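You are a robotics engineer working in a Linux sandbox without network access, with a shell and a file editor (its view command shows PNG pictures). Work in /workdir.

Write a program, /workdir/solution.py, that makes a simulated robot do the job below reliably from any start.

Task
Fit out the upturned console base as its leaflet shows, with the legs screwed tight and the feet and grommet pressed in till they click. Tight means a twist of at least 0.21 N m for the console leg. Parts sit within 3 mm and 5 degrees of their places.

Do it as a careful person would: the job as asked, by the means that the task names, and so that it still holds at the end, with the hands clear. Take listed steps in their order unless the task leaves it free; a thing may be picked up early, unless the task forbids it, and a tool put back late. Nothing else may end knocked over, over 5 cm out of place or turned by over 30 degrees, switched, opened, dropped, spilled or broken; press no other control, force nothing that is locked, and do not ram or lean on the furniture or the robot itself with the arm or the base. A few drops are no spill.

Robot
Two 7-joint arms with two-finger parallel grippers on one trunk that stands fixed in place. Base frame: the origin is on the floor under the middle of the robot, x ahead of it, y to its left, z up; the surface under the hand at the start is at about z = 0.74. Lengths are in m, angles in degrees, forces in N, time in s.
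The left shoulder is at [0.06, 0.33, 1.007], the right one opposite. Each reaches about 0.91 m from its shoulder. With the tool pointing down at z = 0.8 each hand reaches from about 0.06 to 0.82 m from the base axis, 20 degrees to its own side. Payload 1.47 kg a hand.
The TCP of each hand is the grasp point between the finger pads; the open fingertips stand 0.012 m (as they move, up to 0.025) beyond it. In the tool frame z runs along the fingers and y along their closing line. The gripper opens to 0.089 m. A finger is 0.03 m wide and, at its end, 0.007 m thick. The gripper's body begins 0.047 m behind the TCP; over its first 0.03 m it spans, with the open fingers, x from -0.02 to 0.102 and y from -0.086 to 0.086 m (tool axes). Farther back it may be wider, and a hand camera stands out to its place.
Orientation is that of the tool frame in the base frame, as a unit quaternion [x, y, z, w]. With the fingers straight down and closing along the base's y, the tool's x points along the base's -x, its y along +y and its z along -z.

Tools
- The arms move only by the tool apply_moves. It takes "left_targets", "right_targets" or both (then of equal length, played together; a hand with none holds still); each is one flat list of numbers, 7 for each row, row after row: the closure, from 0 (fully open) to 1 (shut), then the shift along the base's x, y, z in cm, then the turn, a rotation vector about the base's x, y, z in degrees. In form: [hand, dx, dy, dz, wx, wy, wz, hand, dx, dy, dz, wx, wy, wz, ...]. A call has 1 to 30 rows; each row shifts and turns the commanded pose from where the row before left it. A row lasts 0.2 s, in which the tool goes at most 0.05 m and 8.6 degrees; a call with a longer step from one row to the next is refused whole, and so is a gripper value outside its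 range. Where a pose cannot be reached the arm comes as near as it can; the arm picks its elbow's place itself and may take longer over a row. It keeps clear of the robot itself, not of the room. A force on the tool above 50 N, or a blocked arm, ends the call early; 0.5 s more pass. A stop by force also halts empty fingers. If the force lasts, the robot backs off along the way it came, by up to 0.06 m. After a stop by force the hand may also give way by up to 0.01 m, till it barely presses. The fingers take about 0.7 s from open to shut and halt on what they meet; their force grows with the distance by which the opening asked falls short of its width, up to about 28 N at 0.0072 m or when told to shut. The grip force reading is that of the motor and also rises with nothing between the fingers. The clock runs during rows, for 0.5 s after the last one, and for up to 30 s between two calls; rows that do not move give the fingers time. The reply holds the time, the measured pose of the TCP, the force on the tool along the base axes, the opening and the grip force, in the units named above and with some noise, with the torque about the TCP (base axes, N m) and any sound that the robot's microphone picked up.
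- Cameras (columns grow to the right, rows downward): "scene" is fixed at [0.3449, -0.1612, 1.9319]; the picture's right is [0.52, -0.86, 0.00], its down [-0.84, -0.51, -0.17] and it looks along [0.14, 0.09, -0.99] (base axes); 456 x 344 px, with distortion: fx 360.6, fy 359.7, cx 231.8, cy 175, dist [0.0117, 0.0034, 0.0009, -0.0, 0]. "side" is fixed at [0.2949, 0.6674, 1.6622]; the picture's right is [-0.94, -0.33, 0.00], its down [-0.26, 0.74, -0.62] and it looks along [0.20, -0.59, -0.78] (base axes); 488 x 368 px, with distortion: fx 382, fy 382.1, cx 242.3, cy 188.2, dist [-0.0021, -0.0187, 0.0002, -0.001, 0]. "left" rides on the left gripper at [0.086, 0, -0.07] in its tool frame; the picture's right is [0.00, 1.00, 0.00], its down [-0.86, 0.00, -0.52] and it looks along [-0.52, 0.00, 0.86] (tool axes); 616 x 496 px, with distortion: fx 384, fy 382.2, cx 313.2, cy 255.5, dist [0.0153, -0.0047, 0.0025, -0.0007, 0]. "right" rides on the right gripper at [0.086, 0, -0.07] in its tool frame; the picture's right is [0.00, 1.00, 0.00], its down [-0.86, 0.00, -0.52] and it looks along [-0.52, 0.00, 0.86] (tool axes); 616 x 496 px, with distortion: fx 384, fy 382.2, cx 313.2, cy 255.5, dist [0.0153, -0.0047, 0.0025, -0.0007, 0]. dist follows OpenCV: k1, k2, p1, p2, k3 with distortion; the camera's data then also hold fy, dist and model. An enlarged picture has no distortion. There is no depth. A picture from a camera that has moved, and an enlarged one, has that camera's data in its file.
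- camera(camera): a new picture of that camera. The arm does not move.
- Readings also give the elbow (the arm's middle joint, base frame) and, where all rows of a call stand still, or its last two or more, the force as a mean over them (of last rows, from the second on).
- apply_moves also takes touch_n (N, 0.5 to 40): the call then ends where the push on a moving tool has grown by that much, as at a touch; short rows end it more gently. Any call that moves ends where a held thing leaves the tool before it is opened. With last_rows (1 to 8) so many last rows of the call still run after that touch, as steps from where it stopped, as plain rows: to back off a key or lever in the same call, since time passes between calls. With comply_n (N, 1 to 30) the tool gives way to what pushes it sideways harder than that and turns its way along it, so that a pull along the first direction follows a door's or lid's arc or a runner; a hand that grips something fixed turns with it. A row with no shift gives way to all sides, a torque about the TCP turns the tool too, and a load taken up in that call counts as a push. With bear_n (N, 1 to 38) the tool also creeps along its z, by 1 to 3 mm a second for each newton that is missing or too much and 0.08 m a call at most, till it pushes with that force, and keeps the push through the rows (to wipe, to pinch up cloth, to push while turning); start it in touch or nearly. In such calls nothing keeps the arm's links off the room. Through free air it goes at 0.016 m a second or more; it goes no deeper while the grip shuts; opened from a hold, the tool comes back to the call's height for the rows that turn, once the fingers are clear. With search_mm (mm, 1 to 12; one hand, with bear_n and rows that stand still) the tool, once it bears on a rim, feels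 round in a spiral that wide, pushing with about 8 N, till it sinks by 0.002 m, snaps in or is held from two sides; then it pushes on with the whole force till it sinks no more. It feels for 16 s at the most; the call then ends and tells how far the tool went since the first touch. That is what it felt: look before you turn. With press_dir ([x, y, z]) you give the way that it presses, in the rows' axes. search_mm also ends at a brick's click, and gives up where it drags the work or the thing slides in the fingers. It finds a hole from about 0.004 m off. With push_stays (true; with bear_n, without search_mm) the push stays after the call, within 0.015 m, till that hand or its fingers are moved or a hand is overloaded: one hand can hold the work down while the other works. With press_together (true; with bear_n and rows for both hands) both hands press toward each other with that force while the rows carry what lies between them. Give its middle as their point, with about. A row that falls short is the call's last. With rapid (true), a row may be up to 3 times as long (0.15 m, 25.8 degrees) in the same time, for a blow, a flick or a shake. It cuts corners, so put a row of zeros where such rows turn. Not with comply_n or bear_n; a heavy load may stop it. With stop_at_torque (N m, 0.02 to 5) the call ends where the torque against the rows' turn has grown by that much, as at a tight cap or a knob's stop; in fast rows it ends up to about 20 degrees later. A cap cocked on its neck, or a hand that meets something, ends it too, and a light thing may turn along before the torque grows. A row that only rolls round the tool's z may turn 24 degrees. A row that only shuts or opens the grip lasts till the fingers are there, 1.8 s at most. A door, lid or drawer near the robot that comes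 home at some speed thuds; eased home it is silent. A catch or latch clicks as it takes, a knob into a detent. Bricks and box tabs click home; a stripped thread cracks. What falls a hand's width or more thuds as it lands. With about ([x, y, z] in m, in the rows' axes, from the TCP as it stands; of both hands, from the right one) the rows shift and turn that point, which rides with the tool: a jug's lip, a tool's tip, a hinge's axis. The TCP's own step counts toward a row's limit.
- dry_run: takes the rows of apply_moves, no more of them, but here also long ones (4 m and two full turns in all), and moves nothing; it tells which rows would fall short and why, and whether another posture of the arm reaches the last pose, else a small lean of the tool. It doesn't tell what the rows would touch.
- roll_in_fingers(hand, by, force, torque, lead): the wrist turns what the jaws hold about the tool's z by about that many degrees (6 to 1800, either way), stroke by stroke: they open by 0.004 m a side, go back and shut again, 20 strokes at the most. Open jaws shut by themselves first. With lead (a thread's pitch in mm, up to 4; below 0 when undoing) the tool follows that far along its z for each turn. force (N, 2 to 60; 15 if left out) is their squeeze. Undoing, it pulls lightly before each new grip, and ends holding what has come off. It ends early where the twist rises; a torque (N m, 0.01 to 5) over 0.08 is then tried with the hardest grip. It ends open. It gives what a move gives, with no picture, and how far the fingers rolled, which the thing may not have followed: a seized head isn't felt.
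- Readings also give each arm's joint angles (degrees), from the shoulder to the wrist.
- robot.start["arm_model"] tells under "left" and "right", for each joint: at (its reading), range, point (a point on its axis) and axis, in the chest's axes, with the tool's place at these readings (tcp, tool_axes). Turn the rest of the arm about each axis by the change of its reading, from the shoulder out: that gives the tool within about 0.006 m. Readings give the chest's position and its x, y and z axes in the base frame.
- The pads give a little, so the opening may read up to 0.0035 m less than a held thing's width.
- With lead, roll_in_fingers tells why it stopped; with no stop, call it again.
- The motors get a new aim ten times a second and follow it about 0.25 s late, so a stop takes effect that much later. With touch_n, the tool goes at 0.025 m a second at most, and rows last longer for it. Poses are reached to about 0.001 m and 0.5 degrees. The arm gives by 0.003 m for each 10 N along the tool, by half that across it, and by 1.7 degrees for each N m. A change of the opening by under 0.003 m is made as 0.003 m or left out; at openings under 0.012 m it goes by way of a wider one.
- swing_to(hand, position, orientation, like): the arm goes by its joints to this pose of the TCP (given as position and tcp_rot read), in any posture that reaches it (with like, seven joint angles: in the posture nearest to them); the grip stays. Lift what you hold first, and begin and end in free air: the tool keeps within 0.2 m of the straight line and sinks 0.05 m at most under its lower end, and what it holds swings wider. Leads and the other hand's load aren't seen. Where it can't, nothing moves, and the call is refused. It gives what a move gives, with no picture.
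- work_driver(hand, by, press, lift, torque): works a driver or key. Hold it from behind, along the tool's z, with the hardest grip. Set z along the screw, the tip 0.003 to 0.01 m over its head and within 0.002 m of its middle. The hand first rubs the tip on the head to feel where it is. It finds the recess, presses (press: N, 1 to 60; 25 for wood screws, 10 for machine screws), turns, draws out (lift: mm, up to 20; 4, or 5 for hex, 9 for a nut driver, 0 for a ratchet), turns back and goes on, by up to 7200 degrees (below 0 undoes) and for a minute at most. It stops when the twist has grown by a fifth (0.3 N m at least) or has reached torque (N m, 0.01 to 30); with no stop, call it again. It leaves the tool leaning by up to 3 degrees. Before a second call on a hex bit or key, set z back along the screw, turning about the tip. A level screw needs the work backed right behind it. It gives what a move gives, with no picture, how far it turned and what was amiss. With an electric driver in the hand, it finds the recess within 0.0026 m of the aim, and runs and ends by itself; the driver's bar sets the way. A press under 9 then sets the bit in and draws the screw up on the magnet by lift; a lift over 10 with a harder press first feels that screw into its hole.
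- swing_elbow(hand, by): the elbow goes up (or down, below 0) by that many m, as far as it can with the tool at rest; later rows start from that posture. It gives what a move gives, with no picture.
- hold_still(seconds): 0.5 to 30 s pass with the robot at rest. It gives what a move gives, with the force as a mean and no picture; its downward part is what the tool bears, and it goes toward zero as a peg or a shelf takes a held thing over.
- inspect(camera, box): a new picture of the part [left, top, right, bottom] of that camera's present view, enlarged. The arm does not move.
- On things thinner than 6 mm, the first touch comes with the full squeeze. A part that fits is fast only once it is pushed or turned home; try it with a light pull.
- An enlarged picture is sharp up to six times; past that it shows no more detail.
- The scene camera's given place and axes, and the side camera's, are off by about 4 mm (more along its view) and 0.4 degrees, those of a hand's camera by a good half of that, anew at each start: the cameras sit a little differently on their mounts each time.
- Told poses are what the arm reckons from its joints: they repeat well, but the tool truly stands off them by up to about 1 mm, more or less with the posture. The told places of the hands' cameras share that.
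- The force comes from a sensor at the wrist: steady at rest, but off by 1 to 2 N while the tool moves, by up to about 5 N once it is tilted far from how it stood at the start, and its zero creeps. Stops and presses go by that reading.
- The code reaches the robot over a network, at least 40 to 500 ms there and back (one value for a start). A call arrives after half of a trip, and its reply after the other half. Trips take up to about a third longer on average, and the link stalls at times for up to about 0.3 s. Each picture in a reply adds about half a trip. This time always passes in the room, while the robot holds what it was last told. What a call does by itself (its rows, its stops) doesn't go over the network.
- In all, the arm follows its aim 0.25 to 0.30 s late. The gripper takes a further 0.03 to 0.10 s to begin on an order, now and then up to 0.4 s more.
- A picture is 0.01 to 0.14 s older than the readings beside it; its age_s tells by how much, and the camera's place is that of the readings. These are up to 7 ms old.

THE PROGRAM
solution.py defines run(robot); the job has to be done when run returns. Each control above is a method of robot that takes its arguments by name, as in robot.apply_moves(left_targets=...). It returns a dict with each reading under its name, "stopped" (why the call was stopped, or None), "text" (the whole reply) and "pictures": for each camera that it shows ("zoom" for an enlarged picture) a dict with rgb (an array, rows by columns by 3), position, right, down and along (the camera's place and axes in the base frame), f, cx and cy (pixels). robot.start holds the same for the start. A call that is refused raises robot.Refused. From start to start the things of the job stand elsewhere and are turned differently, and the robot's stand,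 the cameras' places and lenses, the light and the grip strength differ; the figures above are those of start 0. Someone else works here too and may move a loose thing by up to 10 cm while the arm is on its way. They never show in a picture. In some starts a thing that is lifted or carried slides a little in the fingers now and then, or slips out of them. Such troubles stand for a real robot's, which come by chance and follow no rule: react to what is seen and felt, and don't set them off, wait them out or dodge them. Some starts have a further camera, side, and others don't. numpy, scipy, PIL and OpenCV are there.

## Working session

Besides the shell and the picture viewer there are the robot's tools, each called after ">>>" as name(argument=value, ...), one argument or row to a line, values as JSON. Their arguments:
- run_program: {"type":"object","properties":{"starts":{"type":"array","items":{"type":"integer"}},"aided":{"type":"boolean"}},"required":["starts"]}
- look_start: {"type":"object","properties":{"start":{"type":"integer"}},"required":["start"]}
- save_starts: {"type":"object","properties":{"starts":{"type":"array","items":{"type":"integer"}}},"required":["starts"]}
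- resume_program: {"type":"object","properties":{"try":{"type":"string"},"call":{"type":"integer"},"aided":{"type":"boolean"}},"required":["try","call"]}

Start 0 reads:
t: 0.0
left_position: [0.3889, 0.0442, 1.0695]
left_tcp_rot: [0.0, 1.0, 0.0, 0.0]
left_force: [0.0, 0.0, 0.0]
left_ft_torque: [0.0, 0.0, 0.0]
left_grip_width: 0.0888
left_finger_force: 0.0
left_joint angles: [32.7, -8.5, 7.6, 109.2, 1.1, 79.2, -140.0]
left_elbow: [0.063, 0.32, 1.304]
right_position: [0.4607, -0.4012, 1.0777]
right_tcp_rot: [0.0, 1.0, 0.0, 0.0]
right_force: [0.0, 0.0, 0.0]
right_ft_torque: [0.0, 0.0, 0.0]
right_grip_width: 0.0888
right_finger_force: 0.1
right_joint angles: [-60.9, -20.0, 42.3, 113.0, 13.4, 82.4, 157.8]
right_elbow: [0.06, -0.2569, 1.2961]
chest position: [-0.0, -0.0001, 1.0071]
chest axes: [[1.0, 0.0, 0.0], [0.0, 1.0, 0.0], [0.0, 0.0, 1.0]]
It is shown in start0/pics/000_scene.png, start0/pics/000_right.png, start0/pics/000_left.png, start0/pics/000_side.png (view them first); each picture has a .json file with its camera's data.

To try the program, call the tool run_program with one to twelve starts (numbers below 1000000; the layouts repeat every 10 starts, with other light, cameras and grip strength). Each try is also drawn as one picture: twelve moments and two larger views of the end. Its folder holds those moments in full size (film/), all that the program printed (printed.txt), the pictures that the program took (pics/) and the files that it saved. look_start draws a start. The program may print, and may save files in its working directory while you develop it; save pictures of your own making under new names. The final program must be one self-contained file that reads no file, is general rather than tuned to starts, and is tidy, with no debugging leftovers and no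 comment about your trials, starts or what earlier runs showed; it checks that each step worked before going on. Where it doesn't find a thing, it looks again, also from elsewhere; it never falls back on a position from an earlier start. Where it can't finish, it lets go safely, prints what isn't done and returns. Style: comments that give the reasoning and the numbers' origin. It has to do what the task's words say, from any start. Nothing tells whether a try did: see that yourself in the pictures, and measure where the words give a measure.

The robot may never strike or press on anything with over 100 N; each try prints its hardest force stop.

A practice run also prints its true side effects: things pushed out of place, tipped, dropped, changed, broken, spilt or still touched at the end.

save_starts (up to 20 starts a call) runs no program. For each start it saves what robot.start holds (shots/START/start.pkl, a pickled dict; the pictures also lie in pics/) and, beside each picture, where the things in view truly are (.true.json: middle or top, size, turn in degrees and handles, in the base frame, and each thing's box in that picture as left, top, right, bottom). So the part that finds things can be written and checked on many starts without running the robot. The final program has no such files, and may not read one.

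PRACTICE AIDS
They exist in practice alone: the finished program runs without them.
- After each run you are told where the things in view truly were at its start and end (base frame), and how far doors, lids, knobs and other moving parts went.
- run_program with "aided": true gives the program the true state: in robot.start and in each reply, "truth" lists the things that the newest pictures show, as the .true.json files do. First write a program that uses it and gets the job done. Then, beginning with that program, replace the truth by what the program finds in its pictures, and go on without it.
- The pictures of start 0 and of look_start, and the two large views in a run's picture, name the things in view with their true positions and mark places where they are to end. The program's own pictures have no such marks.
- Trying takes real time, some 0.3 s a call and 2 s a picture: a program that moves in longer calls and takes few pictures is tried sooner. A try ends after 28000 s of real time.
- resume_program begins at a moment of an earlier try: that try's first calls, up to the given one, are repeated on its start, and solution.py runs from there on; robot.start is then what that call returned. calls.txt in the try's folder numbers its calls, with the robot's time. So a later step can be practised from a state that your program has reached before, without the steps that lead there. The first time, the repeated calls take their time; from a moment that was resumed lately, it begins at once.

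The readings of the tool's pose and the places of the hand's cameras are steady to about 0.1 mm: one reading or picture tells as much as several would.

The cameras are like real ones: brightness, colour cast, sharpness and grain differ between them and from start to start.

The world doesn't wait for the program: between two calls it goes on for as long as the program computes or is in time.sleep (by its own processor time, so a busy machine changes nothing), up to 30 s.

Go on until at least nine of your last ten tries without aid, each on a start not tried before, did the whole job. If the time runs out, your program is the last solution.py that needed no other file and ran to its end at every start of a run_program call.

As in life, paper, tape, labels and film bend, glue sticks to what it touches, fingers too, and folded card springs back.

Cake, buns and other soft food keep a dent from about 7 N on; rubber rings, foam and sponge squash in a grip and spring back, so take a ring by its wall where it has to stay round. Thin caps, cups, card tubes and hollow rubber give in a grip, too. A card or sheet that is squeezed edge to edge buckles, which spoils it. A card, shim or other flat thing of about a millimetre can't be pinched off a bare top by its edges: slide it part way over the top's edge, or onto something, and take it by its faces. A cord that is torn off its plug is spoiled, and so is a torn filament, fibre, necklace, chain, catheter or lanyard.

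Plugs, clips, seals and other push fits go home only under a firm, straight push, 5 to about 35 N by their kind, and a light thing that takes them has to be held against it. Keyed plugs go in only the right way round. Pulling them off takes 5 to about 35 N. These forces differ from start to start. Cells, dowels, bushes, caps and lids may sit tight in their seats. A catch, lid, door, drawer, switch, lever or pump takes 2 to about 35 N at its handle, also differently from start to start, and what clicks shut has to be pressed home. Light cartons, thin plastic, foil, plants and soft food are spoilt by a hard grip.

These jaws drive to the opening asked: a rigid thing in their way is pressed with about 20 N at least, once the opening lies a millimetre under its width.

```bash
cd /workdir; ls -laR . | head -50; cat start0/pics/*.json; nproc; free -g
```

```text
.:
total 16
drwxr-xr-x  4 agent agent 4096 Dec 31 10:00 .
drwxr-xr-x 22 root  root  4096 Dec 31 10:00 ..
drwxr-xr-x  2 agent agent 4096 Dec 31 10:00 pics
drwxr-xr-x  3 agent agent 4096 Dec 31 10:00 start0

./pics:
total 8
drwxr-xr-x 2 agent agent 4096 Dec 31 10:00 .
drwxr-xr-x 4 agent agent 4096 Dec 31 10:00 ..

./start0:
total 12
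drwxr-xr-x 3 agent agent 4096 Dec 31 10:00 .
drwxr-xr-x 4 agent agent 4096 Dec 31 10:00 ..
drwxr-xr-x 2 agent agent 4096 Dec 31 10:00 pics

./start0/pics:
total 1328
drwxr-xr-x 2 agent agent   4096 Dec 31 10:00 .
drwxr-xr-x 3 agent agent   4096 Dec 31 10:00 ..
-rw-r--r-- 1 agent agent    274 Jan  1  1970 000_left.json
-rw-r--r-- 1 agent agent 406749 Jan  1  1970 000_left.png
-rw-r--r-- 1 agent agent    274 Jan  1  1970 000_right.json
-rw-r--r-- 1 agent agent 334523 Jan  1  1970 000_right.png
-rw-r--r-- 1 agent agent    274 Jan  1  1970 000_scene.json
-rw-r--r-- 1 agent agent 274964 Jan  1  1970 000_scene.png
-rw-r--r-- 1 agent agent    278 Jan  1  1970 000_side.json
-rw-r--r-- 1 agent agent 309956 Jan  1  1970 000_side.png
{"position": [0.3022, 0.045, 1.1387], "right": [-0.0002, 1.0, 0.0009], "down": [0.8558, -0.0002, 0.5173], "along": [0.5173, 0.0009, -0.8558], "f": 384.0, "cx": 313.2, "cy": 255.5, "fy": 382.2, "dist": [0.0153, -0.0047, 0.0025, -0.0007, 0], "model": "radial", "age_s": 0.026}{"position": [0.3758, -0.4009, 1.1485], "right": [0.0014, 1.0, 0.001], "down": [0.8562, -0.0017, 0.5166], "along": [0.5166, 0.0002, -0.8562], "f": 384.0, "cx": 313.2, "cy": 255.5, "fy": 382.2, "dist": [0.0153, -0.0047, 0.0025, -0.0007, 0], "model": "radial", "age_s": 0.028}{"position": [0.3449, -0.1612, 1.9319], "right": [0.5181, -0.8553, 0.0], "down": [-0.8432, -0.5108, -0.1676], "along": [0.1434, 0.0868, -0.9859], "f": 360.6, "cx": 231.8, "cy": 175.0, "fy": 359.7, "dist": [0.0117, 0.0034, 0.0009, -0.0, 0], "model": "radial", "age_s": 0.088}{"position": [0.2949, 0.6674, 1.6622], "right": [-0.9449, -0.3273, 0.0], "down": [-0.2558, 0.7385, -0.6238], "along": [0.2042, -0.5895, -0.7816], "f": 382.0, "cx": 242.3, "cy": 188.2, "fy": 382.1, "dist": [-0.0021, -0.0187, 0.0002, -0.001, 0], "model":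 "radial", "age_s": 0.077}2
               total        used        free      shared  buff/cache   available
Mem:               3           0           3           0           0           3
Swap:              0           0           0
```

View /workdir/start0/pics/000_scene.png

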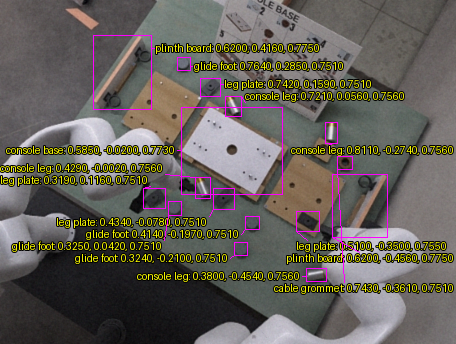

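View /workdir/start0/pics/000_right.png

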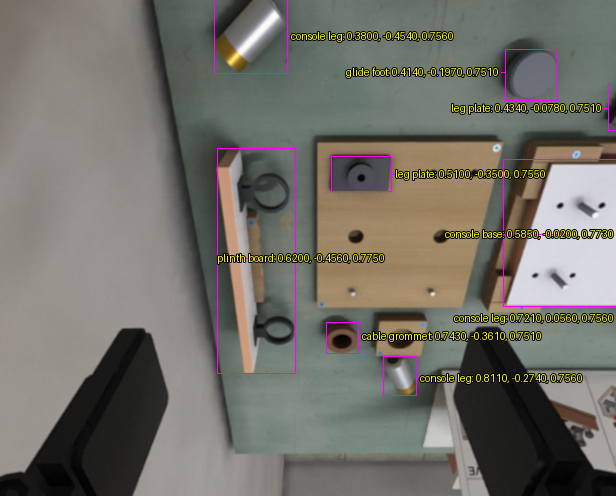

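View /workdir/start0/pics/000_left.png

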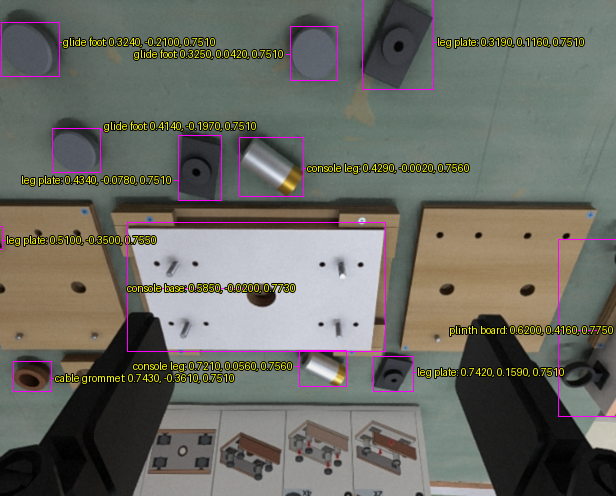

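View /workdir/start0/pics/000_side.png

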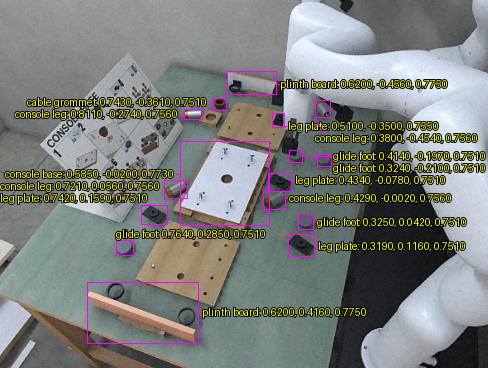

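>>> save_starts(
  starts=[0,1,2,3,4,5,6,7,8,9,10,11,12,13,14,15,16,17,18,19],
)

```text
shots/0: start.pkl, pics/000_scene.true.json, pics/000_right.true.json, pics/000_left.true.json, pics/000_side.true.json
shots/1: start.pkl, pics/000_scene.true.json, pics/000_right.true.json, pics/000_left.true.json, pics/000_side.true.json
shots/2: start.pkl, pics/000_scene.true.json, pics/000_right.true.json, pics/000_left.true.json, pics/000_side.true.json
shots/3: start.pkl, pics/000_scene.true.json, pics/000_right.true.json, pics/000_left.true.json, pics/000_side.true.json
shots/4: start.pkl, pics/000_scene.true.json, pics/000_right.true.json, pics/000_left.true.json, pics/000_side.true.json
shots/5: start.pkl, pics/000_scene.true.json, pics/000_right.true.json, pics/000_left.true.json, pics/000_side.true.json
shots/6: start.pkl, pics/000_scene.true.json, pics/000_right.true.json, pics/000_left.true.json, pics/000_side.true.json
shots/7: start.pkl, pics/000_scene.true.json, pics/000_right.true.json, pics/000_left.true.json, pics/000_side.true.json
shots/8: start.pkl, pics/000_scene.true.json, pics/000_right.true.json, pics/000_left.true.json, pics/000_side.true.json
shots/9: start.pkl, pics/000_scene.true.json, pics/000_right.true.json, pics/000_left.true.json, pics/000_side.true.json
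shots/10: start.pkl, pics/000_scene.true.json, pics/000_right.true.json, pics/000_left.true.json, pics/000_side.true.json
shots/11: start.pkl, pics/000_scene.true.json, pics/000_right.true.json, pics/000_left.true.json, pics/000_side.true.json
shots/12: start.pkl, pics/000_scene.true.json, pics/000_right.true.json, pics/000_left.true.json, pics/000_side.true.json
shots/13: start.pkl, pics/000_scene.true.json, pics/000_right.true.json, pics/000_left.true.json, pics/000_side.true.json
shots/14: start.pkl, pics/000_scene.true.json, pics/000_right.true.json, pics/000_left.true.json, pics/000_side.true.json
shots/15: start.pkl, pics/000_scene.true.json, pics/000_right.true.json, pics/000_left.true.json, pics/000_side.true.json
shots/16: start.pkl, pics/000_scene.true.json, pics/000_right.true.json, pics/000_left.true.json, pics/000_side.true.json
shots/17: start.pkl, pics/000_scene.true.json, pics/000_right.true.json, pics/000_left.true.json, pics/000_side.true.json
shots/18: start.pkl, pics/000_scene.true.json, pics/000_right.true.json, pics/000_left.true.json, pics/000_side.true.json
shots/19: start.pkl, pics/000_scene.true.json, pics/000_right.true.json, pics/000_left.true.json, pics/000_side.true.json
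```

```bash
cd /workdir; ls -R . | head -60
```

```text
.:
pics
shots
start0

./pics:

./shots:
0
1
10
11
12
13
14
15
16
17
18
19
2
3
4
5
6
7
8
9

./shots/0:
pics
start.pkl

./shots/0/pics:
000_left.json
000_left.png
000_left.true.json
000_right.json
000_right.png
000_right.true.json
000_scene.json
000_scene.png
000_scene.true.json
000_side.json
000_side.png
000_side.true.json

./shots/1:
pics
start.pkl

./shots/1/pics:
000_left.json
000_left.png
000_left.true.json
000_right.json
000_right.png
000_right.true.json
000_scene.json
000_scene.png
```

```bash
cd /workdir; cat shots/0/pics/000_scene.true.json | python3 -c "
import json,sys
d=json.load(sys.stdin)
print(type(d))
for x in (d if isinstance(d,list) else d.items()): print(x)
"; python3 -c "
import pickle
d=pickle.load(open('shots/0/start.pkl','rb'))
for k,v in d.items():
    if k=='pictures': print({c:{kk:(vv.shape if kk=='rgb' else vv) for kk,vv in p.items()} for c,p in v.items()})
    else: print(k,v)
"; python3 -V; pip list 2>/dev/null
```

```text
<class 'dict'>
('time_s', 0.0)
('things', [{'name': 'leg plate', 'centre': [0.319, 0.116, 0.751], 'size': [0.062, 0.038, 0.021], 'yaw': -22.0, 'tilt': 0, 'foot_top_z': [0.74, 0.761], 'box': [143, 188, 165, 208]}, {'name': 'leg plate', 'centre': [0.434, -0.078, 0.751], 'size': [0.062, 0.038, 0.021], 'yaw': -14.0, 'tilt': 0, 'foot_top_z': [0.74, 0.761], 'box': [213, 188, 234, 209]}, {'name': 'leg plate', 'centre': [0.742, 0.159, 0.751], 'size': [0.062, 0.038, 0.021], 'yaw': 166.0, 'tilt': 0, 'foot_top_z': [0.74, 0.761], 'box': [200, 78, 220, 96]}, {'name': 'leg plate', 'centre': [0.51, -0.35, 0.755], 'size': [0.062, 0.038, 0.021], 'yaw': -90.0, 'tilt': 0, 'foot_top_z': [0.745, 0.766], 'box': [296, 211, 319, 231]}, {'name': 'plinth board', 'centre': [0.62, 0.416, 0.775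], 'size': [0.27, 0.064, 0.062], 'yaw': 180.0, 'tilt': 0, 'foot_top_z': [0.744, 0.806], 'box': [93, 35, 151, 109]}, {'name': 'plinth board', 'centre': [0.62, -0.456, 0.775], 'size': [0.27, 0.064, 0.062], 'yaw': 0.0, 'tilt': 0, 'foot_top_z': [0.744, 0.806], 'box': [332, 174, 387, 237]}, {'name': 'console leg', 'centre': [0.429, -0.002, 0.756], 'size': [0.032, 0.032, 0.06], 'yaw': -127.0, 'tilt': 90, 'foot_top_z': [0.74, 0.772], 'box': [195, 177, 210, 198]}, {'name': 'glide foot', 'centre': [0.764, 0.285, 0.751], 'size': [0.042, 0.042, 0.022], 'yaw': -63.0, 'tilt': 0, 'foot_top_z': [0.74, 0.762], 'box': [177, 57, 190, 70]}, {'name': 'console leg', 'centre': [0.38, -0.454, 0.756], 'size': [0.032, 0.032, 0.06], 'yaw': 41.0, 'tilt': 90, 'foot_top_z': [0.737, 0.775], 'box': [306, 268, 326, 281]}, {'name': 'glide foot', 'centre': [0.414, -0.197, 0.751], 'size': [0.042, 0.042, 0.022], 'yaw': -173.0, 'tilt': 0, 'foot_top_z': [0.74, 0.762], 'box': [245, 216, 259, 229]}, {'name': 'console leg', 'centre': [0.721, 0.056, 0.756], 'size': [0.032, 0.032, 0.06], 'yaw': -125.0, 'tilt': 90, 'foot_top_z': [0.74, 0.772], 'box': [225, 96, 241, 116]}, {'name': 'glide foot', 'centre': [0.325, 0.042, 0.751], 'size': [0.042, 0.042, 0.022], 'yaw': 126.0, 'tilt': 0, 'foot_top_z': [0.74, 0.762], 'box': [168, 201, 181, 215]}, {'name': 'console leg', 'centre': [0.811, -0.274, 0.756], 'size': [0.032, 0.032, 0.06], 'yaw': -156.0, 'tilt': 90, 'foot_top_z': [0.74, 0.772], 'box': [325, 122, 337, 143]}, {'name': 'glide foot', 'centre': [0.324, -0.21, 0.751], 'size': [0.042, 0.042, 0.022], 'yaw': -179.0, 'tilt': 0, 'foot_top_z': [0.74, 0.762], 'box': [234, 242, 247, 255]}, {'name': 'cable grommet', 'centre': [0.743, -0.361, 0.751], 'size': [0.044, 0.044, 0.022], 'yaw': -119.0, 'tilt': 0, 'foot_top_z': [0.74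, 0.762], 'box': [337, 156, 352, 169]}, {'name': 'console base', 'centre': [0.585, -0.02, 0.773], 'size': [0.28, 0.18, 0.042], 'yaw': -90.0, 'tilt': 0, 'foot_top_z': [0.752, 0.794], 'box': [181, 107, 282, 194]}])
stopped None
text t: 0.0
left_position: [0.3889, 0.0442, 1.0695]
left_tcp_rot: [0.0, 1.0, 0.0, 0.0]
left_force: [0.0, 0.0, 0.0]
left_ft_torque: [0.0, 0.0, 0.0]
left_grip_width: 0.0888
left_finger_force: 0.0
left_joint angles: [32.7, -8.5, 7.6, 109.2, 1.1, 79.2, -140.0]
left_elbow: [0.063, 0.32, 1.304]
right_position: [0.4607, -0.4012, 1.0777]
right_tcp_rot: [0.0, 1.0, 0.0, 0.0]
right_force: [0.0, 0.0, 0.0]
right_ft_torque: [0.0, 0.0, 0.0]
right_grip_width: 0.0888
right_finger_force: 0.1
right_joint angles: [-60.9, -20.0, 42.3, 113.0, 13.4, 82.4, 157.8]
right_elbow: [0.06, -0.2569, 1.2961]
chest position: [-0.0, -0.0001, 1.0071]
chest axes: [[1.0, 0.0, 0.0], [0.0, 1.0, 0.0], [0.0, 0.0, 1.0]]
t 0.0
left_position [0.3889, 0.0442, 1.0695]
left_tcp_rot [0.0, 1.0, 0.0, 0.0]
left_force [0.0, 0.0, 0.0]
left_ft_torque [0.0, 0.0, 0.0]
left_grip_width 0.0888
left_finger_force 0.0
left_joint angles [32.7, -8.5, 7.6, 109.2, 1.1, 79.2, -140.0]
left_elbow [0.063, 0.32, 1.304]
right_position [0.4607, -0.4012, 1.0777]
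right_tcp_rot [0.0, 1.0, 0.0, 0.0]
right_force [0.0, 0.0, 0.0]
right_ft_torque [0.0, 0.0, 0.0]
right_grip_width 0.0888
right_finger_force 0.1
right_joint angles [-60.9, -20.0, 42.3, 113.0, 13.4, 82.4, 157.8]
right_elbow [0.06, -0.2569, 1.2961]
chest position [-0.0, -0.0001, 1.0071]
chest axes [[1.0, 0.0, 0.0], [0.0, 1.0, 0.0], [0.0, 0.0, 1.0]]
{'scene': {'position': array([ 0.3449, -0.1612,  1.9319]), 'right': array([ 0.5181, -0.8553,  0.    ]), 'down': array([-0.8432, -0.5108, -0.1676]), 'along': array([ 0.1434,  0.0868, -0.9859]), 'f': 360.6, 'cx': 231.8, 'cy': 175.0, 'fy': 359.7, 'dist': array([ 0.0117,  0.0034,  0.0009, -0.    ,  0.    ]), 'model': 'radial', 'age_s': 0.088, 'rgb': (344, 456, 3)}, 'right': {'position': array([ 0.3758, -0.4009,  1.1485]), 'right': array([0.0014, 1.    , 0.001 ]), 'down': array([ 0.8562, -0.0017,  0.5166]), 'along': array([ 5.166e-01,  2.000e-04, -8.562e-01]), 'f': 384.0, 'cx': 313.2, 'cy': 255.5, 'fy': 382.2, 'dist': array([ 0.0153, -0.0047,  0.0025, -0.0007,  0.    ]), 'model': 'radial', 'age_s': 0.028, 'rgb': (496, 616, 3)}, 'left': {'position': array([0.3022, 0.045 , 1.1387]), 'right': array([-2.e-04,  1.e+00,  9.e-04]), 'down': array([ 8.558e-01, -2.000e-04,  5.173e-01]), 'along': array([ 0.5173,  0.0009, -0.8558]), 'f': 384.0, 'cx': 313.2, 'cy': 255.5, 'fy': 382.2, 'dist': array([ 0.0153, -0.0047,  0.0025, -0.0007,  0.    ]), 'model': 'radial', 'age_s': 0.026, 'rgb': (496, 616, 3)}, 'side': {'position': array([0.2949, 0.6674, 1.6622]), 'right': array([-0.9449, -0.3273,  0.    ]), 'down': array([-0.2558,  0.7385, -0.6238]), 'along': array([ 0.2042, -0.5895, -0.7816]), 'f': 382.0, 'cx': 242.3, 'cy': 188.2, 'fy': 382.1, 'dist': array([-0.0021, -0.0187,  0.0002, -0.001 ,  0.    ]), 'model': 'radial', 'age_s': 0.077, 'rgb': (368, 488,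 3)}}
arm_model {'left': {'at': [32.67, -8.5, 7.63, 109.22, 1.14, 79.24, -139.97], 'range': [[-175.0, 175.0], [-116.0, 118.0], [-175.0, 175.0], [-3.0, 181.0], [-175.0, 175.0], [-95.0, 178.0], [-175.0, 175.0]], 'point': [[0.06, 0.33, 0.0], [0.06, 0.33, 0.0], [0.0235, 0.3534, 0.2898], [0.0631, 0.3197, 0.2975], [0.3309, 0.0929, 0.3095], [0.3309, 0.0929, 0.3095], [0.3891, 0.0441, 0.2124]], 'axis': [[0.0, 0.0, -1.0], [0.5398, 0.8418, 0.0], [0.1245, -0.0798, -0.989], [0.6456, 0.7634, 0.0196], [-0.7524, 0.6315, 0.1872], [0.6429, 0.766, 0.0001], [0.0004, -0.0005, 1.0]], 'slides': [False, False, False, False, False, False, False], 'tcp': [0.389, 0.0442, 0.0626], 'tool_axes': [[-1.0, -0.0003, 0.0004], [-0.0003, 1.0, 0.0005], [-0.0004, 0.0005, -1.0]]}, 'right': {'at': [-60.92, -19.96, 42.31, 112.95, 13.44, 82.35, 157.84], 'range': [[-175.0, 175.0], [-116.0, 118.0], [-175.0, 175.0], [-3.0, 181.0], [-175.0, 175.0], [-95.0, 178.0], [-175.0, 175.0]], 'point': [[0.06, -0.33, 0.0], [0.06, -0.33, 0.0], [0.0114, -0.2426, 0.2754], [0.06, -0.2573, 0.2887], [0.3904, -0.3727, 0.3174], [0.3904, -0.3727, 0.3174], [0.4607, -0.4014, 0.2204]], 'axis': [[0.0, 0.0, 1.0], [0.8739, 0.486, 0.0], [-0.1659, 0.2984, 0.9399], [0.3388, 0.9124, -0.2298], [0.9175, -0.3745, -0.1341], [0.3779, 0.9258, 0.0005], [-0.0008, 0.0008, -1.0]], 'slides': [False, False, False, False, False, False, False], 'tcp': [0.4606, -0.4013, 0.0706], 'tool_axes': [[-1.0, 0.0008, 0.0008], [0.0008, 1.0, 0.0008], [-0.0008, 0.0008, -1.0]]}}
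Python 3.13.15
```

```bash
cd /workdir; mkdir -p v; python3 -c "
import cv2,numpy as np
ims=[cv2.imread(f'shots/{i}/pics/000_scene.png') for i in range(10)]
print([i.shape for i in ims])
ims=[cv2.resize(i,(640,480),interpolation=cv2.INTER_CUBIC) for i in ims]
cv2.imwrite('v/a.png',np.vstack([np.hstack(ims[0:3]),np.hstack(ims[3:6]),np.hstack(ims[6:9])]))
"
```

```text
[(344, 456, 3), (344, 456, 3), (344, 456, 3), (344, 456, 3), (344, 456, 3), (344, 456, 3), (344, 456, 3), (344, 456, 3), (344, 456, 3), (344, 456, 3)]
```

View /workdir/v/a.png

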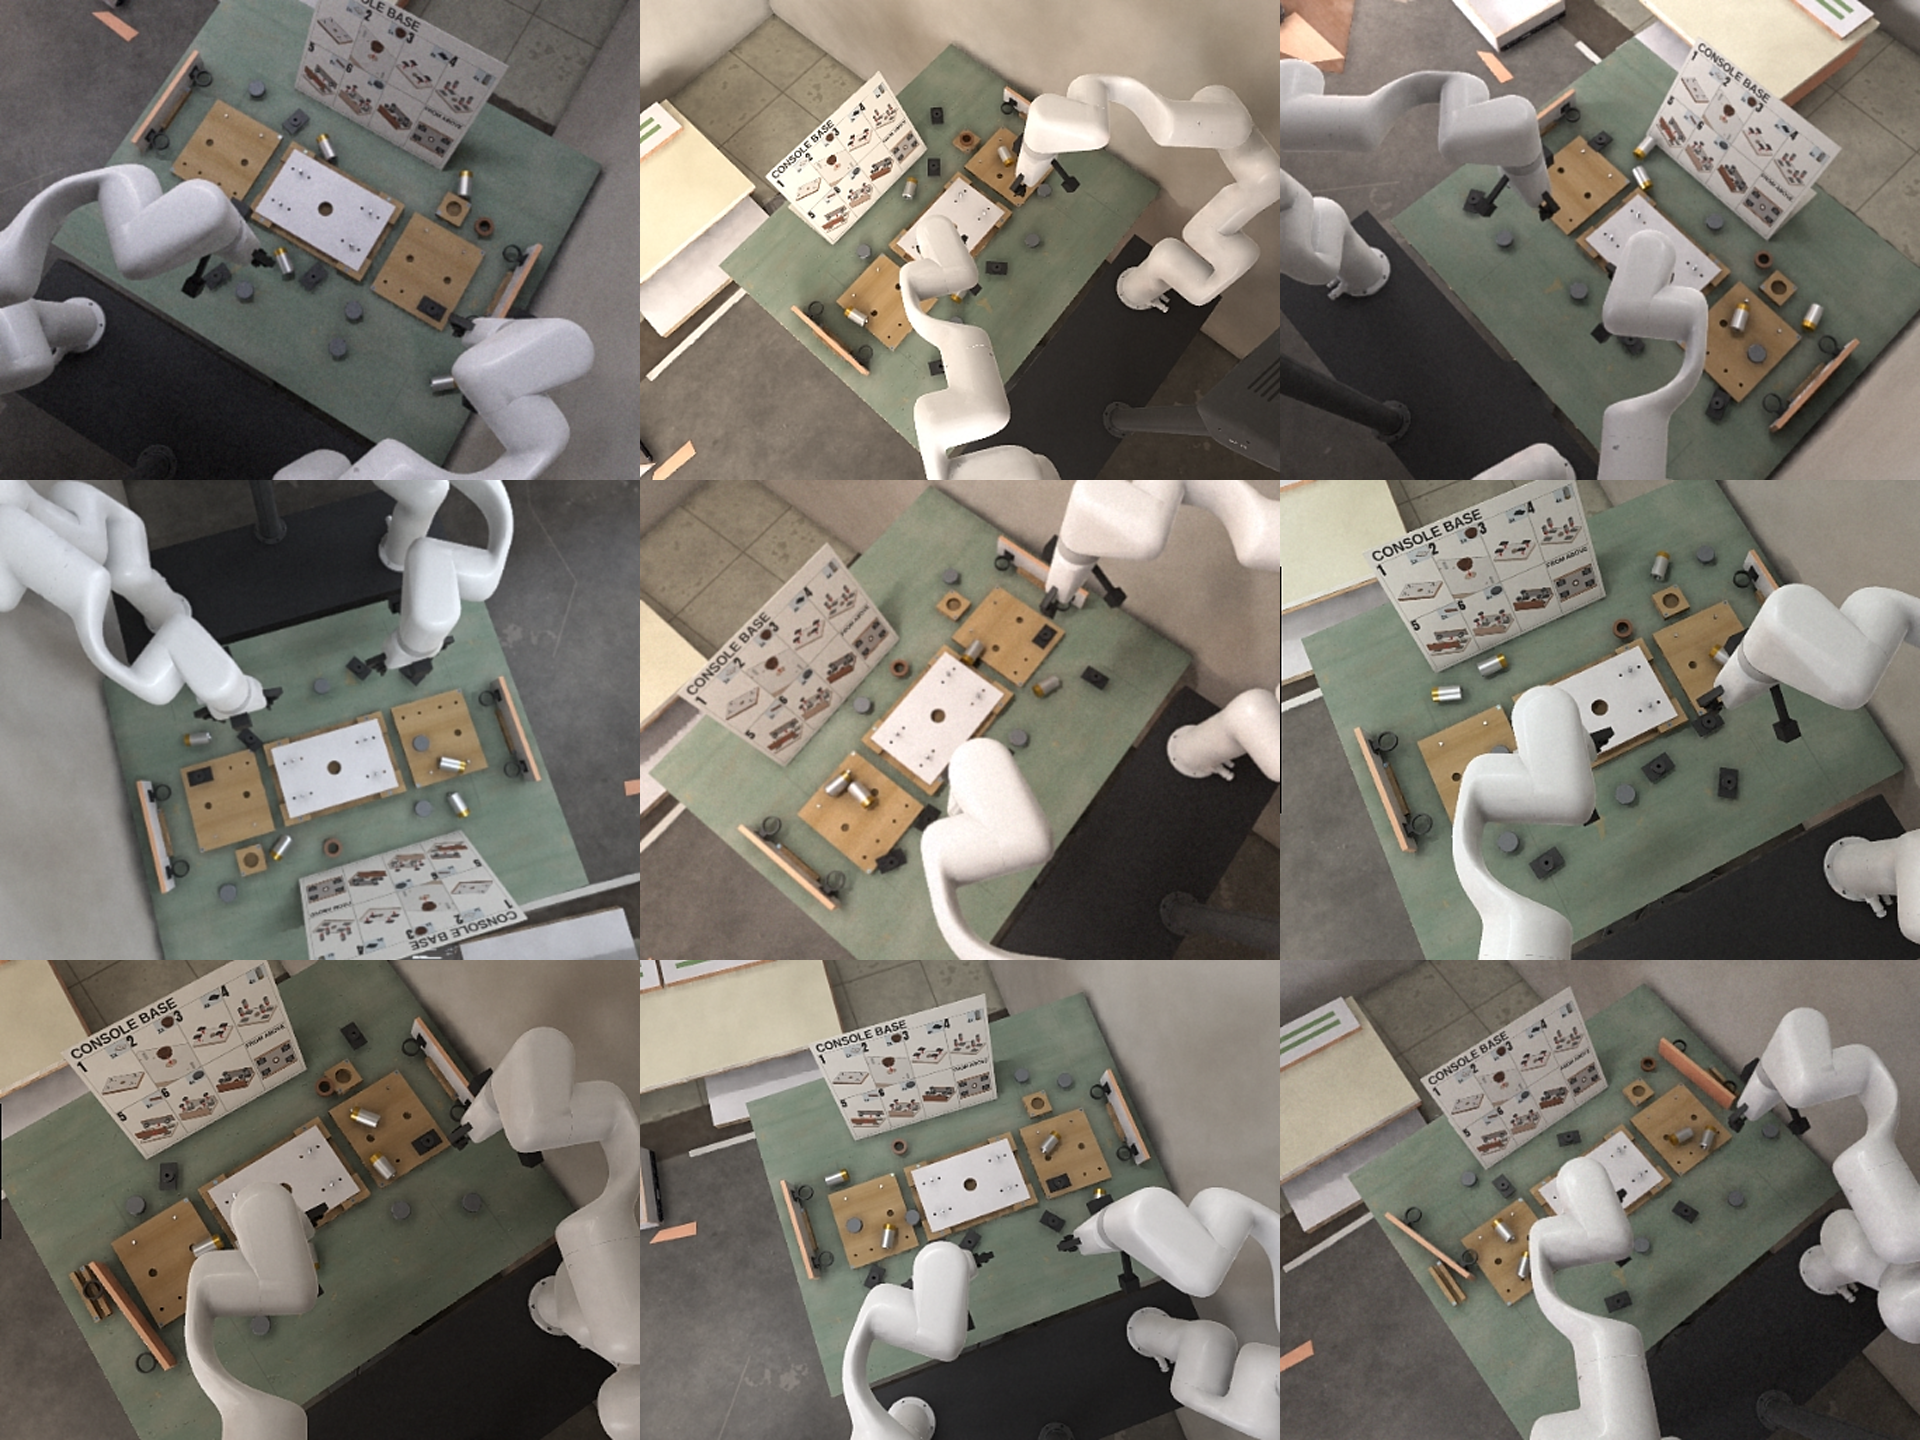

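```bash
cd /workdir; cat > tr.py <<'E'
import json,glob,sys,pickle
def truth(i):
    T={}
    for f in glob.glob(f'shots/{i}/pics/*.true.json'):
        for t in json.load(open(f))['things']:
            T[(t['name'],tuple(t['centre']))]=t
    return [T[k] for k in sorted(T)]
if __name__=='__main__':
  for i in map(int,sys.argv[1:]):
    d=pickle.load(open(f'shots/{i}/start.pkl','rb'))
    print('start',i,list(d['pictures']),d['left_position'],d['right_position'],d['chest position'])
    for t in truth(i): print('  ',t['name'][-6:],t['centre'],t['yaw'],t['tilt'],t['foot_top_z'],{k:v for k,v in t.items() if k not in('name','centre','yaw','tilt','foot_top_z','size','box')} or '')
E
python3 tr.py 1 2 3 4 5 6 7 8 9 10 11
```

```text
start 1 ['scene', 'right', 'left', 'side'] [0.4609, 0.0445, 1.0204] [0.4357, -0.2485, 1.1009] [-0.0002, 0.0002, 1.0071]
   rommet [0.745, -0.38, 0.754] -90.0 0 [0.743, 0.765] 
   e base [0.585, -0.12, 0.773] -90.0 0 [0.752, 0.794] 
   le leg [0.44, 0.009, 0.756] -82.0 90 [0.74, 0.772] 
   le leg [0.611, -0.408, 0.768] -26.0 90 [0.752, 0.784] 
   le leg [0.613, 0.249, 0.768] -172.0 90 [0.752, 0.784] 
   le leg [0.768, -0.14, 0.756] 117.0 90 [0.74, 0.772] 
   e foot [0.38, -0.247, 0.751] -48.0 0 [0.74, 0.762] 
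   e foot [0.391, 0.086, 0.751] 155.0 0 [0.74, 0.762] 
   e foot [0.452, -0.398, 0.751] -142.0 0 [0.74, 0.762] 
   e foot [0.735, 0.096, 0.751] -85.0 0 [0.74, 0.762] 
    plate [0.348, 0.201, 0.751] 55.0 0 [0.74, 0.761] 
    plate [0.408, -0.114, 0.751] 36.0 0 [0.74, 0.761] 
    plate [0.762, -0.243, 0.751] 132.0 0 [0.74, 0.761] 
    plate [0.877, -0.39, 0.751] 136.0 0 [0.74, 0.761] 
    board [0.62, -0.556, 0.775] 0.0 0 [0.744, 0.806] 
    board [0.62, 0.316, 0.775] 180.0 0 [0.744, 0.806] 
start 2 ['scene', 'right', 'left', 'side'] [0.389, 0.045, 1.1012] [0.384, -0.2575, 1.0902] [-0.0001, -0.0001, 1.007]
   rommet [0.772, -0.308, 0.751] -33.0 0 [0.74, 0.762] 
   e base [0.585, -0.12, 0.773] -90.0 0 [0.752, 0.794] 
   le leg [0.618, -0.369, 0.768] -153.0 90 [0.752, 0.784] 
   le leg [0.719, 0.048, 0.756] 71.0 90 [0.74, 0.772] 
   le leg [0.745, -0.482, 0.756] 16.0 90 [0.74, 0.772] 
   le leg [0.786, 0.109, 0.756] 9.0 90 [0.74, 0.772] 
   e foot [0.358, 0.16, 0.751] -49.0 0 [0.74, 0.762] 
   e foot [0.397, -0.064, 0.751] -2.0 0 [0.74, 0.762] 
   e foot [0.587, -0.45, 0.753] -90.0 0 [0.742, 0.764] 
   e foot [0.763, -0.161, 0.751] 2.0 0 [0.74, 0.762] 
    plate [0.371, 0.295, 0.751] -149.0 0 [0.74, 0.761] 
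    plate [0.404, -0.231, 0.751] 87.0 0 [0.74, 0.761] 
    plate [0.442, -0.467, 0.75] 19.0 22 [0.734, 0.767] 
    plate [0.719, 0.205, 0.753] -178.0 6 [0.739, 0.767] 
    board [0.62, -0.556, 0.775] 0.0 0 [0.744, 0.806] 
    board [0.62, 0.316, 0.775] 180.0 0 [0.744, 0.806] 
start 3 ['scene', 'right', 'left', 'side'] [0.4311, 0.1677, 1.0239] [0.4307, -0.1688, 1.0018] [0.0, -0.0, 1.007]
   rommet [0.774, -0.079, 0.751] 125.0 0 [0.74, 0.762] 
   e base [0.585, -0.02, 0.773] -90.0 0 [0.752, 0.794] 
   le leg [0.415, -0.332, 0.756] 80.0 90 [0.74, 0.772] 
   le leg [0.661, 0.262, 0.768] -119.0 90 [0.752, 0.784] 
   le leg [0.736, -0.199, 0.756] 128.0 90 [0.74, 0.772] 
   le leg [0.76, 0.251, 0.756] -166.0 90 [0.74, 0.772] 
   e foot [0.371, 0.009, 0.751] -48.0 0 [0.74, 0.762] 
   e foot [0.587, 0.21, 0.753] -90.0 0 [0.742, 0.764] 
   e foot [0.746, 0.163, 0.751] 116.0 0 [0.74, 0.762] 
   e foot [0.805, -0.353, 0.751] 42.0 0 [0.74, 0.762] 
    plate [0.351, 0.117, 0.751] 32.0 0 [0.74, 0.761] 
    plate [0.403, 0.248, 0.751] -150.0 0 [0.74, 0.761] 
    plate [0.454, -0.205, 0.751] 31.0 24 [0.734, 0.768] 
    plate [0.51, -0.35, 0.755] -90.0 0 [0.745, 0.766] 
    board [0.62, -0.456, 0.775] 0.0 0 [0.744, 0.806] 
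    board [0.62, 0.416, 0.775] 180.0 0 [0.744, 0.806] 
start 4 ['scene', 'right', 'left', 'side'] [0.3737, 0.1169, 1.0836] [0.4902, -0.3067, 1.0382] [0.0003, 0.0001, 1.0069]
   rommet [0.74, -0.06, 0.751] -72.0 0 [0.74, 0.762] 
   e base [0.585, -0.02, 0.773] -90.0 0 [0.752, 0.794] 
   le leg [0.431, -0.243, 0.756] -108.0 90 [0.74, 0.772] 
   le leg [0.605, 0.231, 0.768] -9.0 90 [0.752, 0.784] 
   le leg [0.622, -0.199, 0.768] -84.0 90 [0.752, 0.784] 
   le leg [0.661, 0.245, 0.768] 80.0 90 [0.752, 0.784] 
   e foot [0.405, -0.097, 0.751] -170.0 0 [0.74, 0.762] 
   e foot [0.405, 0.028, 0.751] -12.0 0 [0.74, 0.762] 
   e foot [0.749, 0.068, 0.751] 127.0 0 [0.74, 0.762] 
   e foot [0.803, -0.339, 0.751] -4.0 0 [0.74, 0.762] 
    plate [0.348, -0.338, 0.751] 2.0 0 [0.74, 0.761] 
    plate [0.453, 0.181, 0.75] 98.0 22 [0.734, 0.767] 
    plate [0.458, 0.302, 0.752] 63.0 21 [0.733, 0.77] 
    plate [0.51, -0.35, 0.755] -90.0 0 [0.745, 0.766] 
    board [0.62, -0.456, 0.775] 0.0 0 [0.744, 0.806] 
    board [0.62, 0.416, 0.775] 180.0 0 [0.744, 0.806] 
start 5 ['scene', 'right', 'left', 'side'] [0.4485, 0.1116, 1.0463] [0.425, -0.1834, 1.0739] [0.0, -0.0001, 1.007]
   rommet [0.731, -0.15, 0.751] -66.0 0 [0.74, 0.762] 
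   e base [0.585, -0.02, 0.773] -90.0 0 [0.752, 0.794] 
   le leg [0.567, -0.313, 0.768] -156.0 90 [0.752, 0.784] 
   le leg [0.763, 0.255, 0.756] -110.0 90 [0.74, 0.772] 
   le leg [0.781, 0.144, 0.756] 90.0 90 [0.74, 0.772] 
   le leg [0.833, -0.299, 0.756] 138.0 90 [0.74, 0.772] 
   e foot [0.397, 0.014, 0.751] -70.0 0 [0.74, 0.762] 
   e foot [0.417, 0.267, 0.751] -66.0 0 [0.74, 0.762] 
   e foot [0.587, 0.21, 0.753] -90.0 0 [0.742, 0.764] 
   e foot [0.814, -0.409, 0.751] -154.0 0 [0.74, 0.762] 
    plate [0.324, -0.187, 0.751] 146.0 0 [0.74, 0.761] 
    plate [0.346, 0.216, 0.751] 98.0 0 [0.74, 0.761] 
    plate [0.418, -0.073, 0.751] 98.0 0 [0.74, 0.761] 
    plate [0.456, -0.214, 0.751] 94.0 0 [0.74, 0.761] 
    board [0.62, -0.456, 0.775] 0.0 0 [0.744, 0.806] 
    board [0.62, 0.416, 0.775] 180.0 0 [0.744, 0.806] 
start 6 ['scene', 'right', 'left', 'side'] [0.4532, 0.0932, 1.0469] [0.441, -0.3018, 1.024] [-0.0, 0.0, 1.0068]
   rommet [0.743, -0.179, 0.752] -139.0 5 [0.739, 0.766] 
   e base [0.585, 0.03, 0.773] -90.0 0 [0.752, 0.794] 
   le leg [0.433, 0.061, 0.756] -19.0 90 [0.74, 0.772] 
   le leg [0.514, -0.183, 0.768] -173.0 90 [0.752, 0.784] 
   le leg [0.569, 0.231, 0.768] -95.0 90 [0.752, 0.784] 
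   le leg [0.63, -0.213, 0.768] -145.0 90 [0.752, 0.784] 
   e foot [0.342, -0.303, 0.751] 23.0 0 [0.74, 0.762] 
   e foot [0.369, 0.223, 0.751] -161.0 0 [0.74, 0.762] 
   e foot [0.412, -0.163, 0.751] -112.0 0 [0.74, 0.762] 
   e foot [0.735, 0.317, 0.751] -177.0 0 [0.74, 0.762] 
    plate [0.447, 0.238, 0.751] 38.0 22 [0.733, 0.769] 
    plate [0.51, -0.3, 0.755] -90.0 0 [0.745, 0.766] 
    plate [0.756, 0.227, 0.751] 149.0 0 [0.74, 0.761] 
    plate [0.819, -0.308, 0.751] 180.0 0 [0.74, 0.761] 
    board [0.526, 0.457, 0.771] 6.0 0 [0.74, 0.802] 
    board [0.62, -0.406, 0.775] 0.0 0 [0.744, 0.806] 
start 7 ['scene', 'right', 'left', 'side'] [0.3781, 0.1, 1.0662] [0.3499, -0.1758, 1.1009] [0.0, -0.0, 1.0068]
   rommet [0.756, 0.127, 0.751] 36.0 0 [0.74, 0.762] 
   e base [0.585, -0.02, 0.773] -90.0 0 [0.752, 0.794] 
   le leg [0.427, -0.334, 0.756] 153.0 90 [0.74, 0.772] 
   le leg [0.527, 0.233, 0.768] 152.0 90 [0.752, 0.784] 
   le leg [0.623, -0.266, 0.768] 120.0 90 [0.752, 0.784] 
   le leg [0.73, 0.316, 0.756] 2.0 90 [0.737, 0.775] 
   e foot [0.555, 0.156, 0.753] 94.0 0 [0.742, 0.764] 
   e foot [0.587, 0.31, 0.753] -90.0 0 [0.742, 0.764] 
   e foot [0.783, -0.378, 0.751] -145.0 0 [0.74, 0.762] 
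   e foot [0.84, -0.268, 0.751] 12.0 0 [0.74, 0.762] 
    plate [0.417, -0.196, 0.751] 40.0 0 [0.74, 0.761] 
    plate [0.436, 0.303, 0.751] -43.0 0 [0.74, 0.761] 
    plate [0.44, 0.034, 0.751] 125.0 0 [0.74, 0.761] 
    plate [0.51, -0.25, 0.755] -90.0 0 [0.745, 0.766] 
    board [0.62, -0.456, 0.775] 0.0 0 [0.744, 0.806] 
    board [0.62, 0.416, 0.775] 180.0 0 [0.744, 0.806] 
start 8 ['scene', 'right', 'left', 'side'] [0.4494, 0.1113, 1.0548] [0.4371, -0.3069, 1.0576] [-0.0001, 0.0, 1.007]
   rommet [0.796, -0.356, 0.751] 57.0 0 [0.74, 0.762] 
   e base [0.585, -0.02, 0.773] -90.0 0 [0.752, 0.794] 
   le leg [0.513, -0.33, 0.768] 120.0 90 [0.752, 0.784] 
   le leg [0.534, 0.262, 0.768] 129.0 90 [0.752, 0.784] 
   le leg [0.562, -0.278, 0.768] 171.0 90 [0.746, 0.79] 
   le leg [0.64, 0.252, 0.768] 93.0 90 [0.749, 0.787] 
   e foot [0.338, -0.277, 0.751] -25.0 0 [0.74, 0.762] 
   e foot [0.394, -0.002, 0.751] -58.0 0 [0.74, 0.762] 
   e foot [0.424, -0.485, 0.751] -108.0 0 [0.74, 0.762] 
   e foot [0.819, 0.245, 0.751] -177.0 0 [0.74, 0.762] 
    plate [0.32, 0.134, 0.751] 73.0 0 [0.74, 0.761] 
    plate [0.393, -0.151, 0.751] -163.0 0 [0.74, 0.761] 
    plate [0.747, 0.183, 0.751] -178.0 0 [0.74, 0.761] 
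    plate [0.752, -0.038, 0.751] 65.0 0 [0.74, 0.761] 
    board [0.686, -0.46, 0.771] -173.0 0 [0.74, 0.802] 
    board [0.725, 0.397, 0.771] -164.0 0 [0.74, 0.802] 
start 9 ['scene', 'right', 'left', 'side'] [0.4435, 0.1316, 1.0557] [0.4567, -0.3472, 1.0125] [0.0001, -0.0001, 1.0071]
   rommet [0.814, -0.299, 0.751] 11.0 0 [0.74, 0.762] 
   e base [0.585, -0.02, 0.773] -90.0 0 [0.752, 0.794] 
   le leg [0.413, -0.196, 0.756] -76.0 90 [0.74, 0.772] 
   le leg [0.574, -0.268, 0.768] -49.0 90 [0.752, 0.784] 
   le leg [0.577, 0.275, 0.768] 36.0 90 [0.752, 0.784] 
   le leg [0.744, -0.009, 0.756] -51.0 90 [0.737, 0.775] 
   e foot [0.335, -0.184, 0.751] 42.0 0 [0.74, 0.762] 
   e foot [0.385, -0.037, 0.751] -67.0 0 [0.74, 0.762] 
   e foot [0.387, 0.186, 0.751] -50.0 0 [0.74, 0.762] 
   e foot [0.761, 0.266, 0.751] 0.0 0 [0.74, 0.762] 
    plate [0.338, 0.053, 0.751] -32.0 0 [0.74, 0.761] 
    plate [0.366, -0.367, 0.751] -54.0 0 [0.74, 0.761] 
    plate [0.74, 0.102, 0.751] 70.0 0 [0.74, 0.761] 
    plate [0.755, -0.19, 0.751] 10.0 0 [0.74, 0.761] 
    board [0.62, -0.456, 0.775] 0.0 0 [0.744, 0.806] 
    board [0.62, 0.416, 0.775] 180.0 0 [0.744, 0.806] 
start 10 ['scene', 'right', 'left', 'side'] [0.3895, 0.0423, 1.102] [0.3987, -0.2347, 1.0674] [-0.0, 0.0, 1.007]
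   rommet [0.743, -0.362, 0.751] -119.0 0 [0.74, 0.762] 
   e base [0.585, -0.02, 0.773] -90.0 0 [0.752, 0.794] 
   le leg [0.38, -0.454, 0.756] 41.0 90 [0.737, 0.775] 
   le leg [0.429, -0.002, 0.756] -127.0 90 [0.74, 0.772] 
   le leg [0.721, 0.056, 0.756] -125.0 90 [0.74, 0.772] 
   le leg [0.811, -0.275, 0.756] -156.0 90 [0.74, 0.772] 
   e foot [0.324, -0.21, 0.751] -179.0 0 [0.74, 0.762] 
   e foot [0.325, 0.042, 0.751] 126.0 0 [0.74, 0.762] 
   e foot [0.414, -0.197, 0.751] -173.0 0 [0.74, 0.762] 
   e foot [0.764, 0.285, 0.751] -63.0 0 [0.74, 0.762] 
    plate [0.319, 0.116, 0.751] -22.0 0 [0.74, 0.761] 
    plate [0.434, -0.078, 0.751] -14.0 0 [0.74, 0.761] 
    plate [0.51, -0.35, 0.755] -90.0 0 [0.745, 0.766] 
    plate [0.742, 0.159, 0.751] 166.0 0 [0.74, 0.761] 
    board [0.62, -0.456, 0.775] 0.0 0 [0.744, 0.806] 
    board [0.62, 0.416, 0.775] 180.0 0 [0.744, 0.806] 
start 11 ['scene', 'right', 'left', 'side'] [0.4604, 0.044, 1.0155] [0.4782, -0.3321, 1.0131] [0.0002, -0.0001, 1.0069]
   rommet [0.745, -0.38, 0.754] -90.0 0 [0.743, 0.765] 
   e base [0.585, -0.12, 0.773] -90.0 0 [0.752, 0.794] 
   le leg [0.44, 0.009, 0.756] -82.0 90 [0.74, 0.772] 
   le leg [0.611, -0.408, 0.768] -26.0 90 [0.752, 0.784] 
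   le leg [0.613, 0.249, 0.768] -172.0 90 [0.752, 0.784] 
   le leg [0.768, -0.14, 0.756] 117.0 90 [0.74, 0.772] 
   e foot [0.38, -0.247, 0.751] -48.0 0 [0.74, 0.762] 
   e foot [0.391, 0.086, 0.751] 155.0 0 [0.74, 0.762] 
   e foot [0.452, -0.398, 0.751] -142.0 0 [0.74, 0.762] 
   e foot [0.735, 0.096, 0.751] -85.0 0 [0.74, 0.762] 
    plate [0.348, 0.201, 0.751] 55.0 0 [0.74, 0.761] 
    plate [0.408, -0.114, 0.751] 36.0 0 [0.74, 0.761] 
    plate [0.762, -0.243, 0.751] 132.0 0 [0.74, 0.761] 
    plate [0.877, -0.39, 0.751] 136.0 0 [0.74, 0.761] 
    board [0.62, -0.556, 0.775] 0.0 0 [0.744, 0.806] 
    board [0.62, 0.316, 0.775] 180.0 0 [0.744, 0.806] 
```

```bash
cd /workdir; cat > lib0.py <<'E'
import numpy as np, cv2, pickle, time
from scipy.spatial.transform import Rotation as Rot
DOWN=Rot.from_quat([0,1,0,0])
def ori(yaw=0,pitch=0):
    return Rot.from_euler('z',yaw,degrees=True)*Rot.from_euler('y',-pitch,degrees=True)*DOWN
class Arm:
    def __init__(s,robot,name):
        s.r=robot;s.n=name;s.last=robot.start
        s.p=np.array(robot.start[name+'_position']);s.R=Rot.from_quat(robot.start[name+'_tcp_rot']);s.g=0.0
    def rows(s,p,R,g,step=0.045,n=None):
        d=np.array(p)-s.p;w=(R*s.R.inv()).as_rotvec(degrees=True)
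        n=n or max(1,int(np.ceil(max(np.linalg.norm(d)/step,np.linalg.norm(w)/8))))
        return [[g,*(d*100/n),*(w/n)]]*n
    def go(s,p=None,R=None,g=None,step=0.045,n=None,still=0,**kw):
        p=s.p if p is None else np.array(p,float);R=s.R if R is None else R;g=s.g if g is None else g
        rows=s.rows(p,R,g,step,n)+[[g,0,0,0,0,0,0]]*still
        for i in range(0,len(rows),30):
            r=s.r.apply_moves(**{s.n+'_targets':[float(x) for q in rows[i:i+30] for x in q]},**kw)
            s.last=r
            if r['stopped']: break
        s.g=g;s.p=p;s.R=R
        if r['stopped'] or 'bear_n' in kw or 'comply_n' in kw: s.sync()
        return r
    def sync(s):
        s.p=np.array(s.last[s.n+'_position']);s.R=Rot.from_quat(s.last[s.n+'_tcp_rot'])
def save(name,pic):
    cv2.imwrite(name+'.png',pic['rgb'][...,::-1]);pickle.dump(dict(pic),open(name+'.pkl','wb'))
E
cat lib0.py > solution.py; cat >> solution.py <<'E'
def run(robot):
    import os
    print(os.getcwd())
    L=Arm(robot,'left');R=Arm(robot,'right')
    t=time.time()
    r=L.go([0.62,0.02,1.02],ori(0,25));print(time.time()-t,r['text'],type(r['pictures']),list(r['pictures']),list(r))
    r=robot.camera(camera='left');print(time.time()-t,r['text'],list(r['pictures']))
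    save('leaf',r['pictures']['left'])
    for k,b in enumerate([[60,60,340,290],[290,60,570,290],[60,200,340,430],[290,200,570,430]]):
        r=robot.inspect(camera='left',box=b);save(f'leafz{k}',r['pictures']['zoom'])
    print(time.time()-t,r['text'],{k:(v.shape if k=='rgb' else v) for k,v in r['pictures']['zoom'].items()})
    L.go([0.5,0.3,1.05],ori(0,0))
    r=robot.inspect(camera='scene',box=[205,0,370,125]);save('scenez',r['pictures']['zoom'])
    print(time.time()-t,r['text'],{k:(v.shape if k=='rgb' else v) for k,v in r['pictures']['zoom'].items()})
    for k,(p,y) in enumerate([([0.55,0.06,0.87],0),([0.62,-0.02,0.87],0),([0.32,0.11,0.82],0),([0.43,0.0,0.82],0),([0.62,0.42,0.93],80),([0.55,0.40,0.86],30)]):
        L.go([L.p[0],L.p[1],0.93]);L.go([p[0],p[1],0.93],ori(y));L.go(p)
        save(f'c{k}',robot.camera(camera='left')['pictures']['left'])
    R.go([0.74,-0.33,0.84])
    save('c6',robot.camera(camera='right')['pictures']['right'])
    print(time.time()-t)
E
```

```text
(no output)
```

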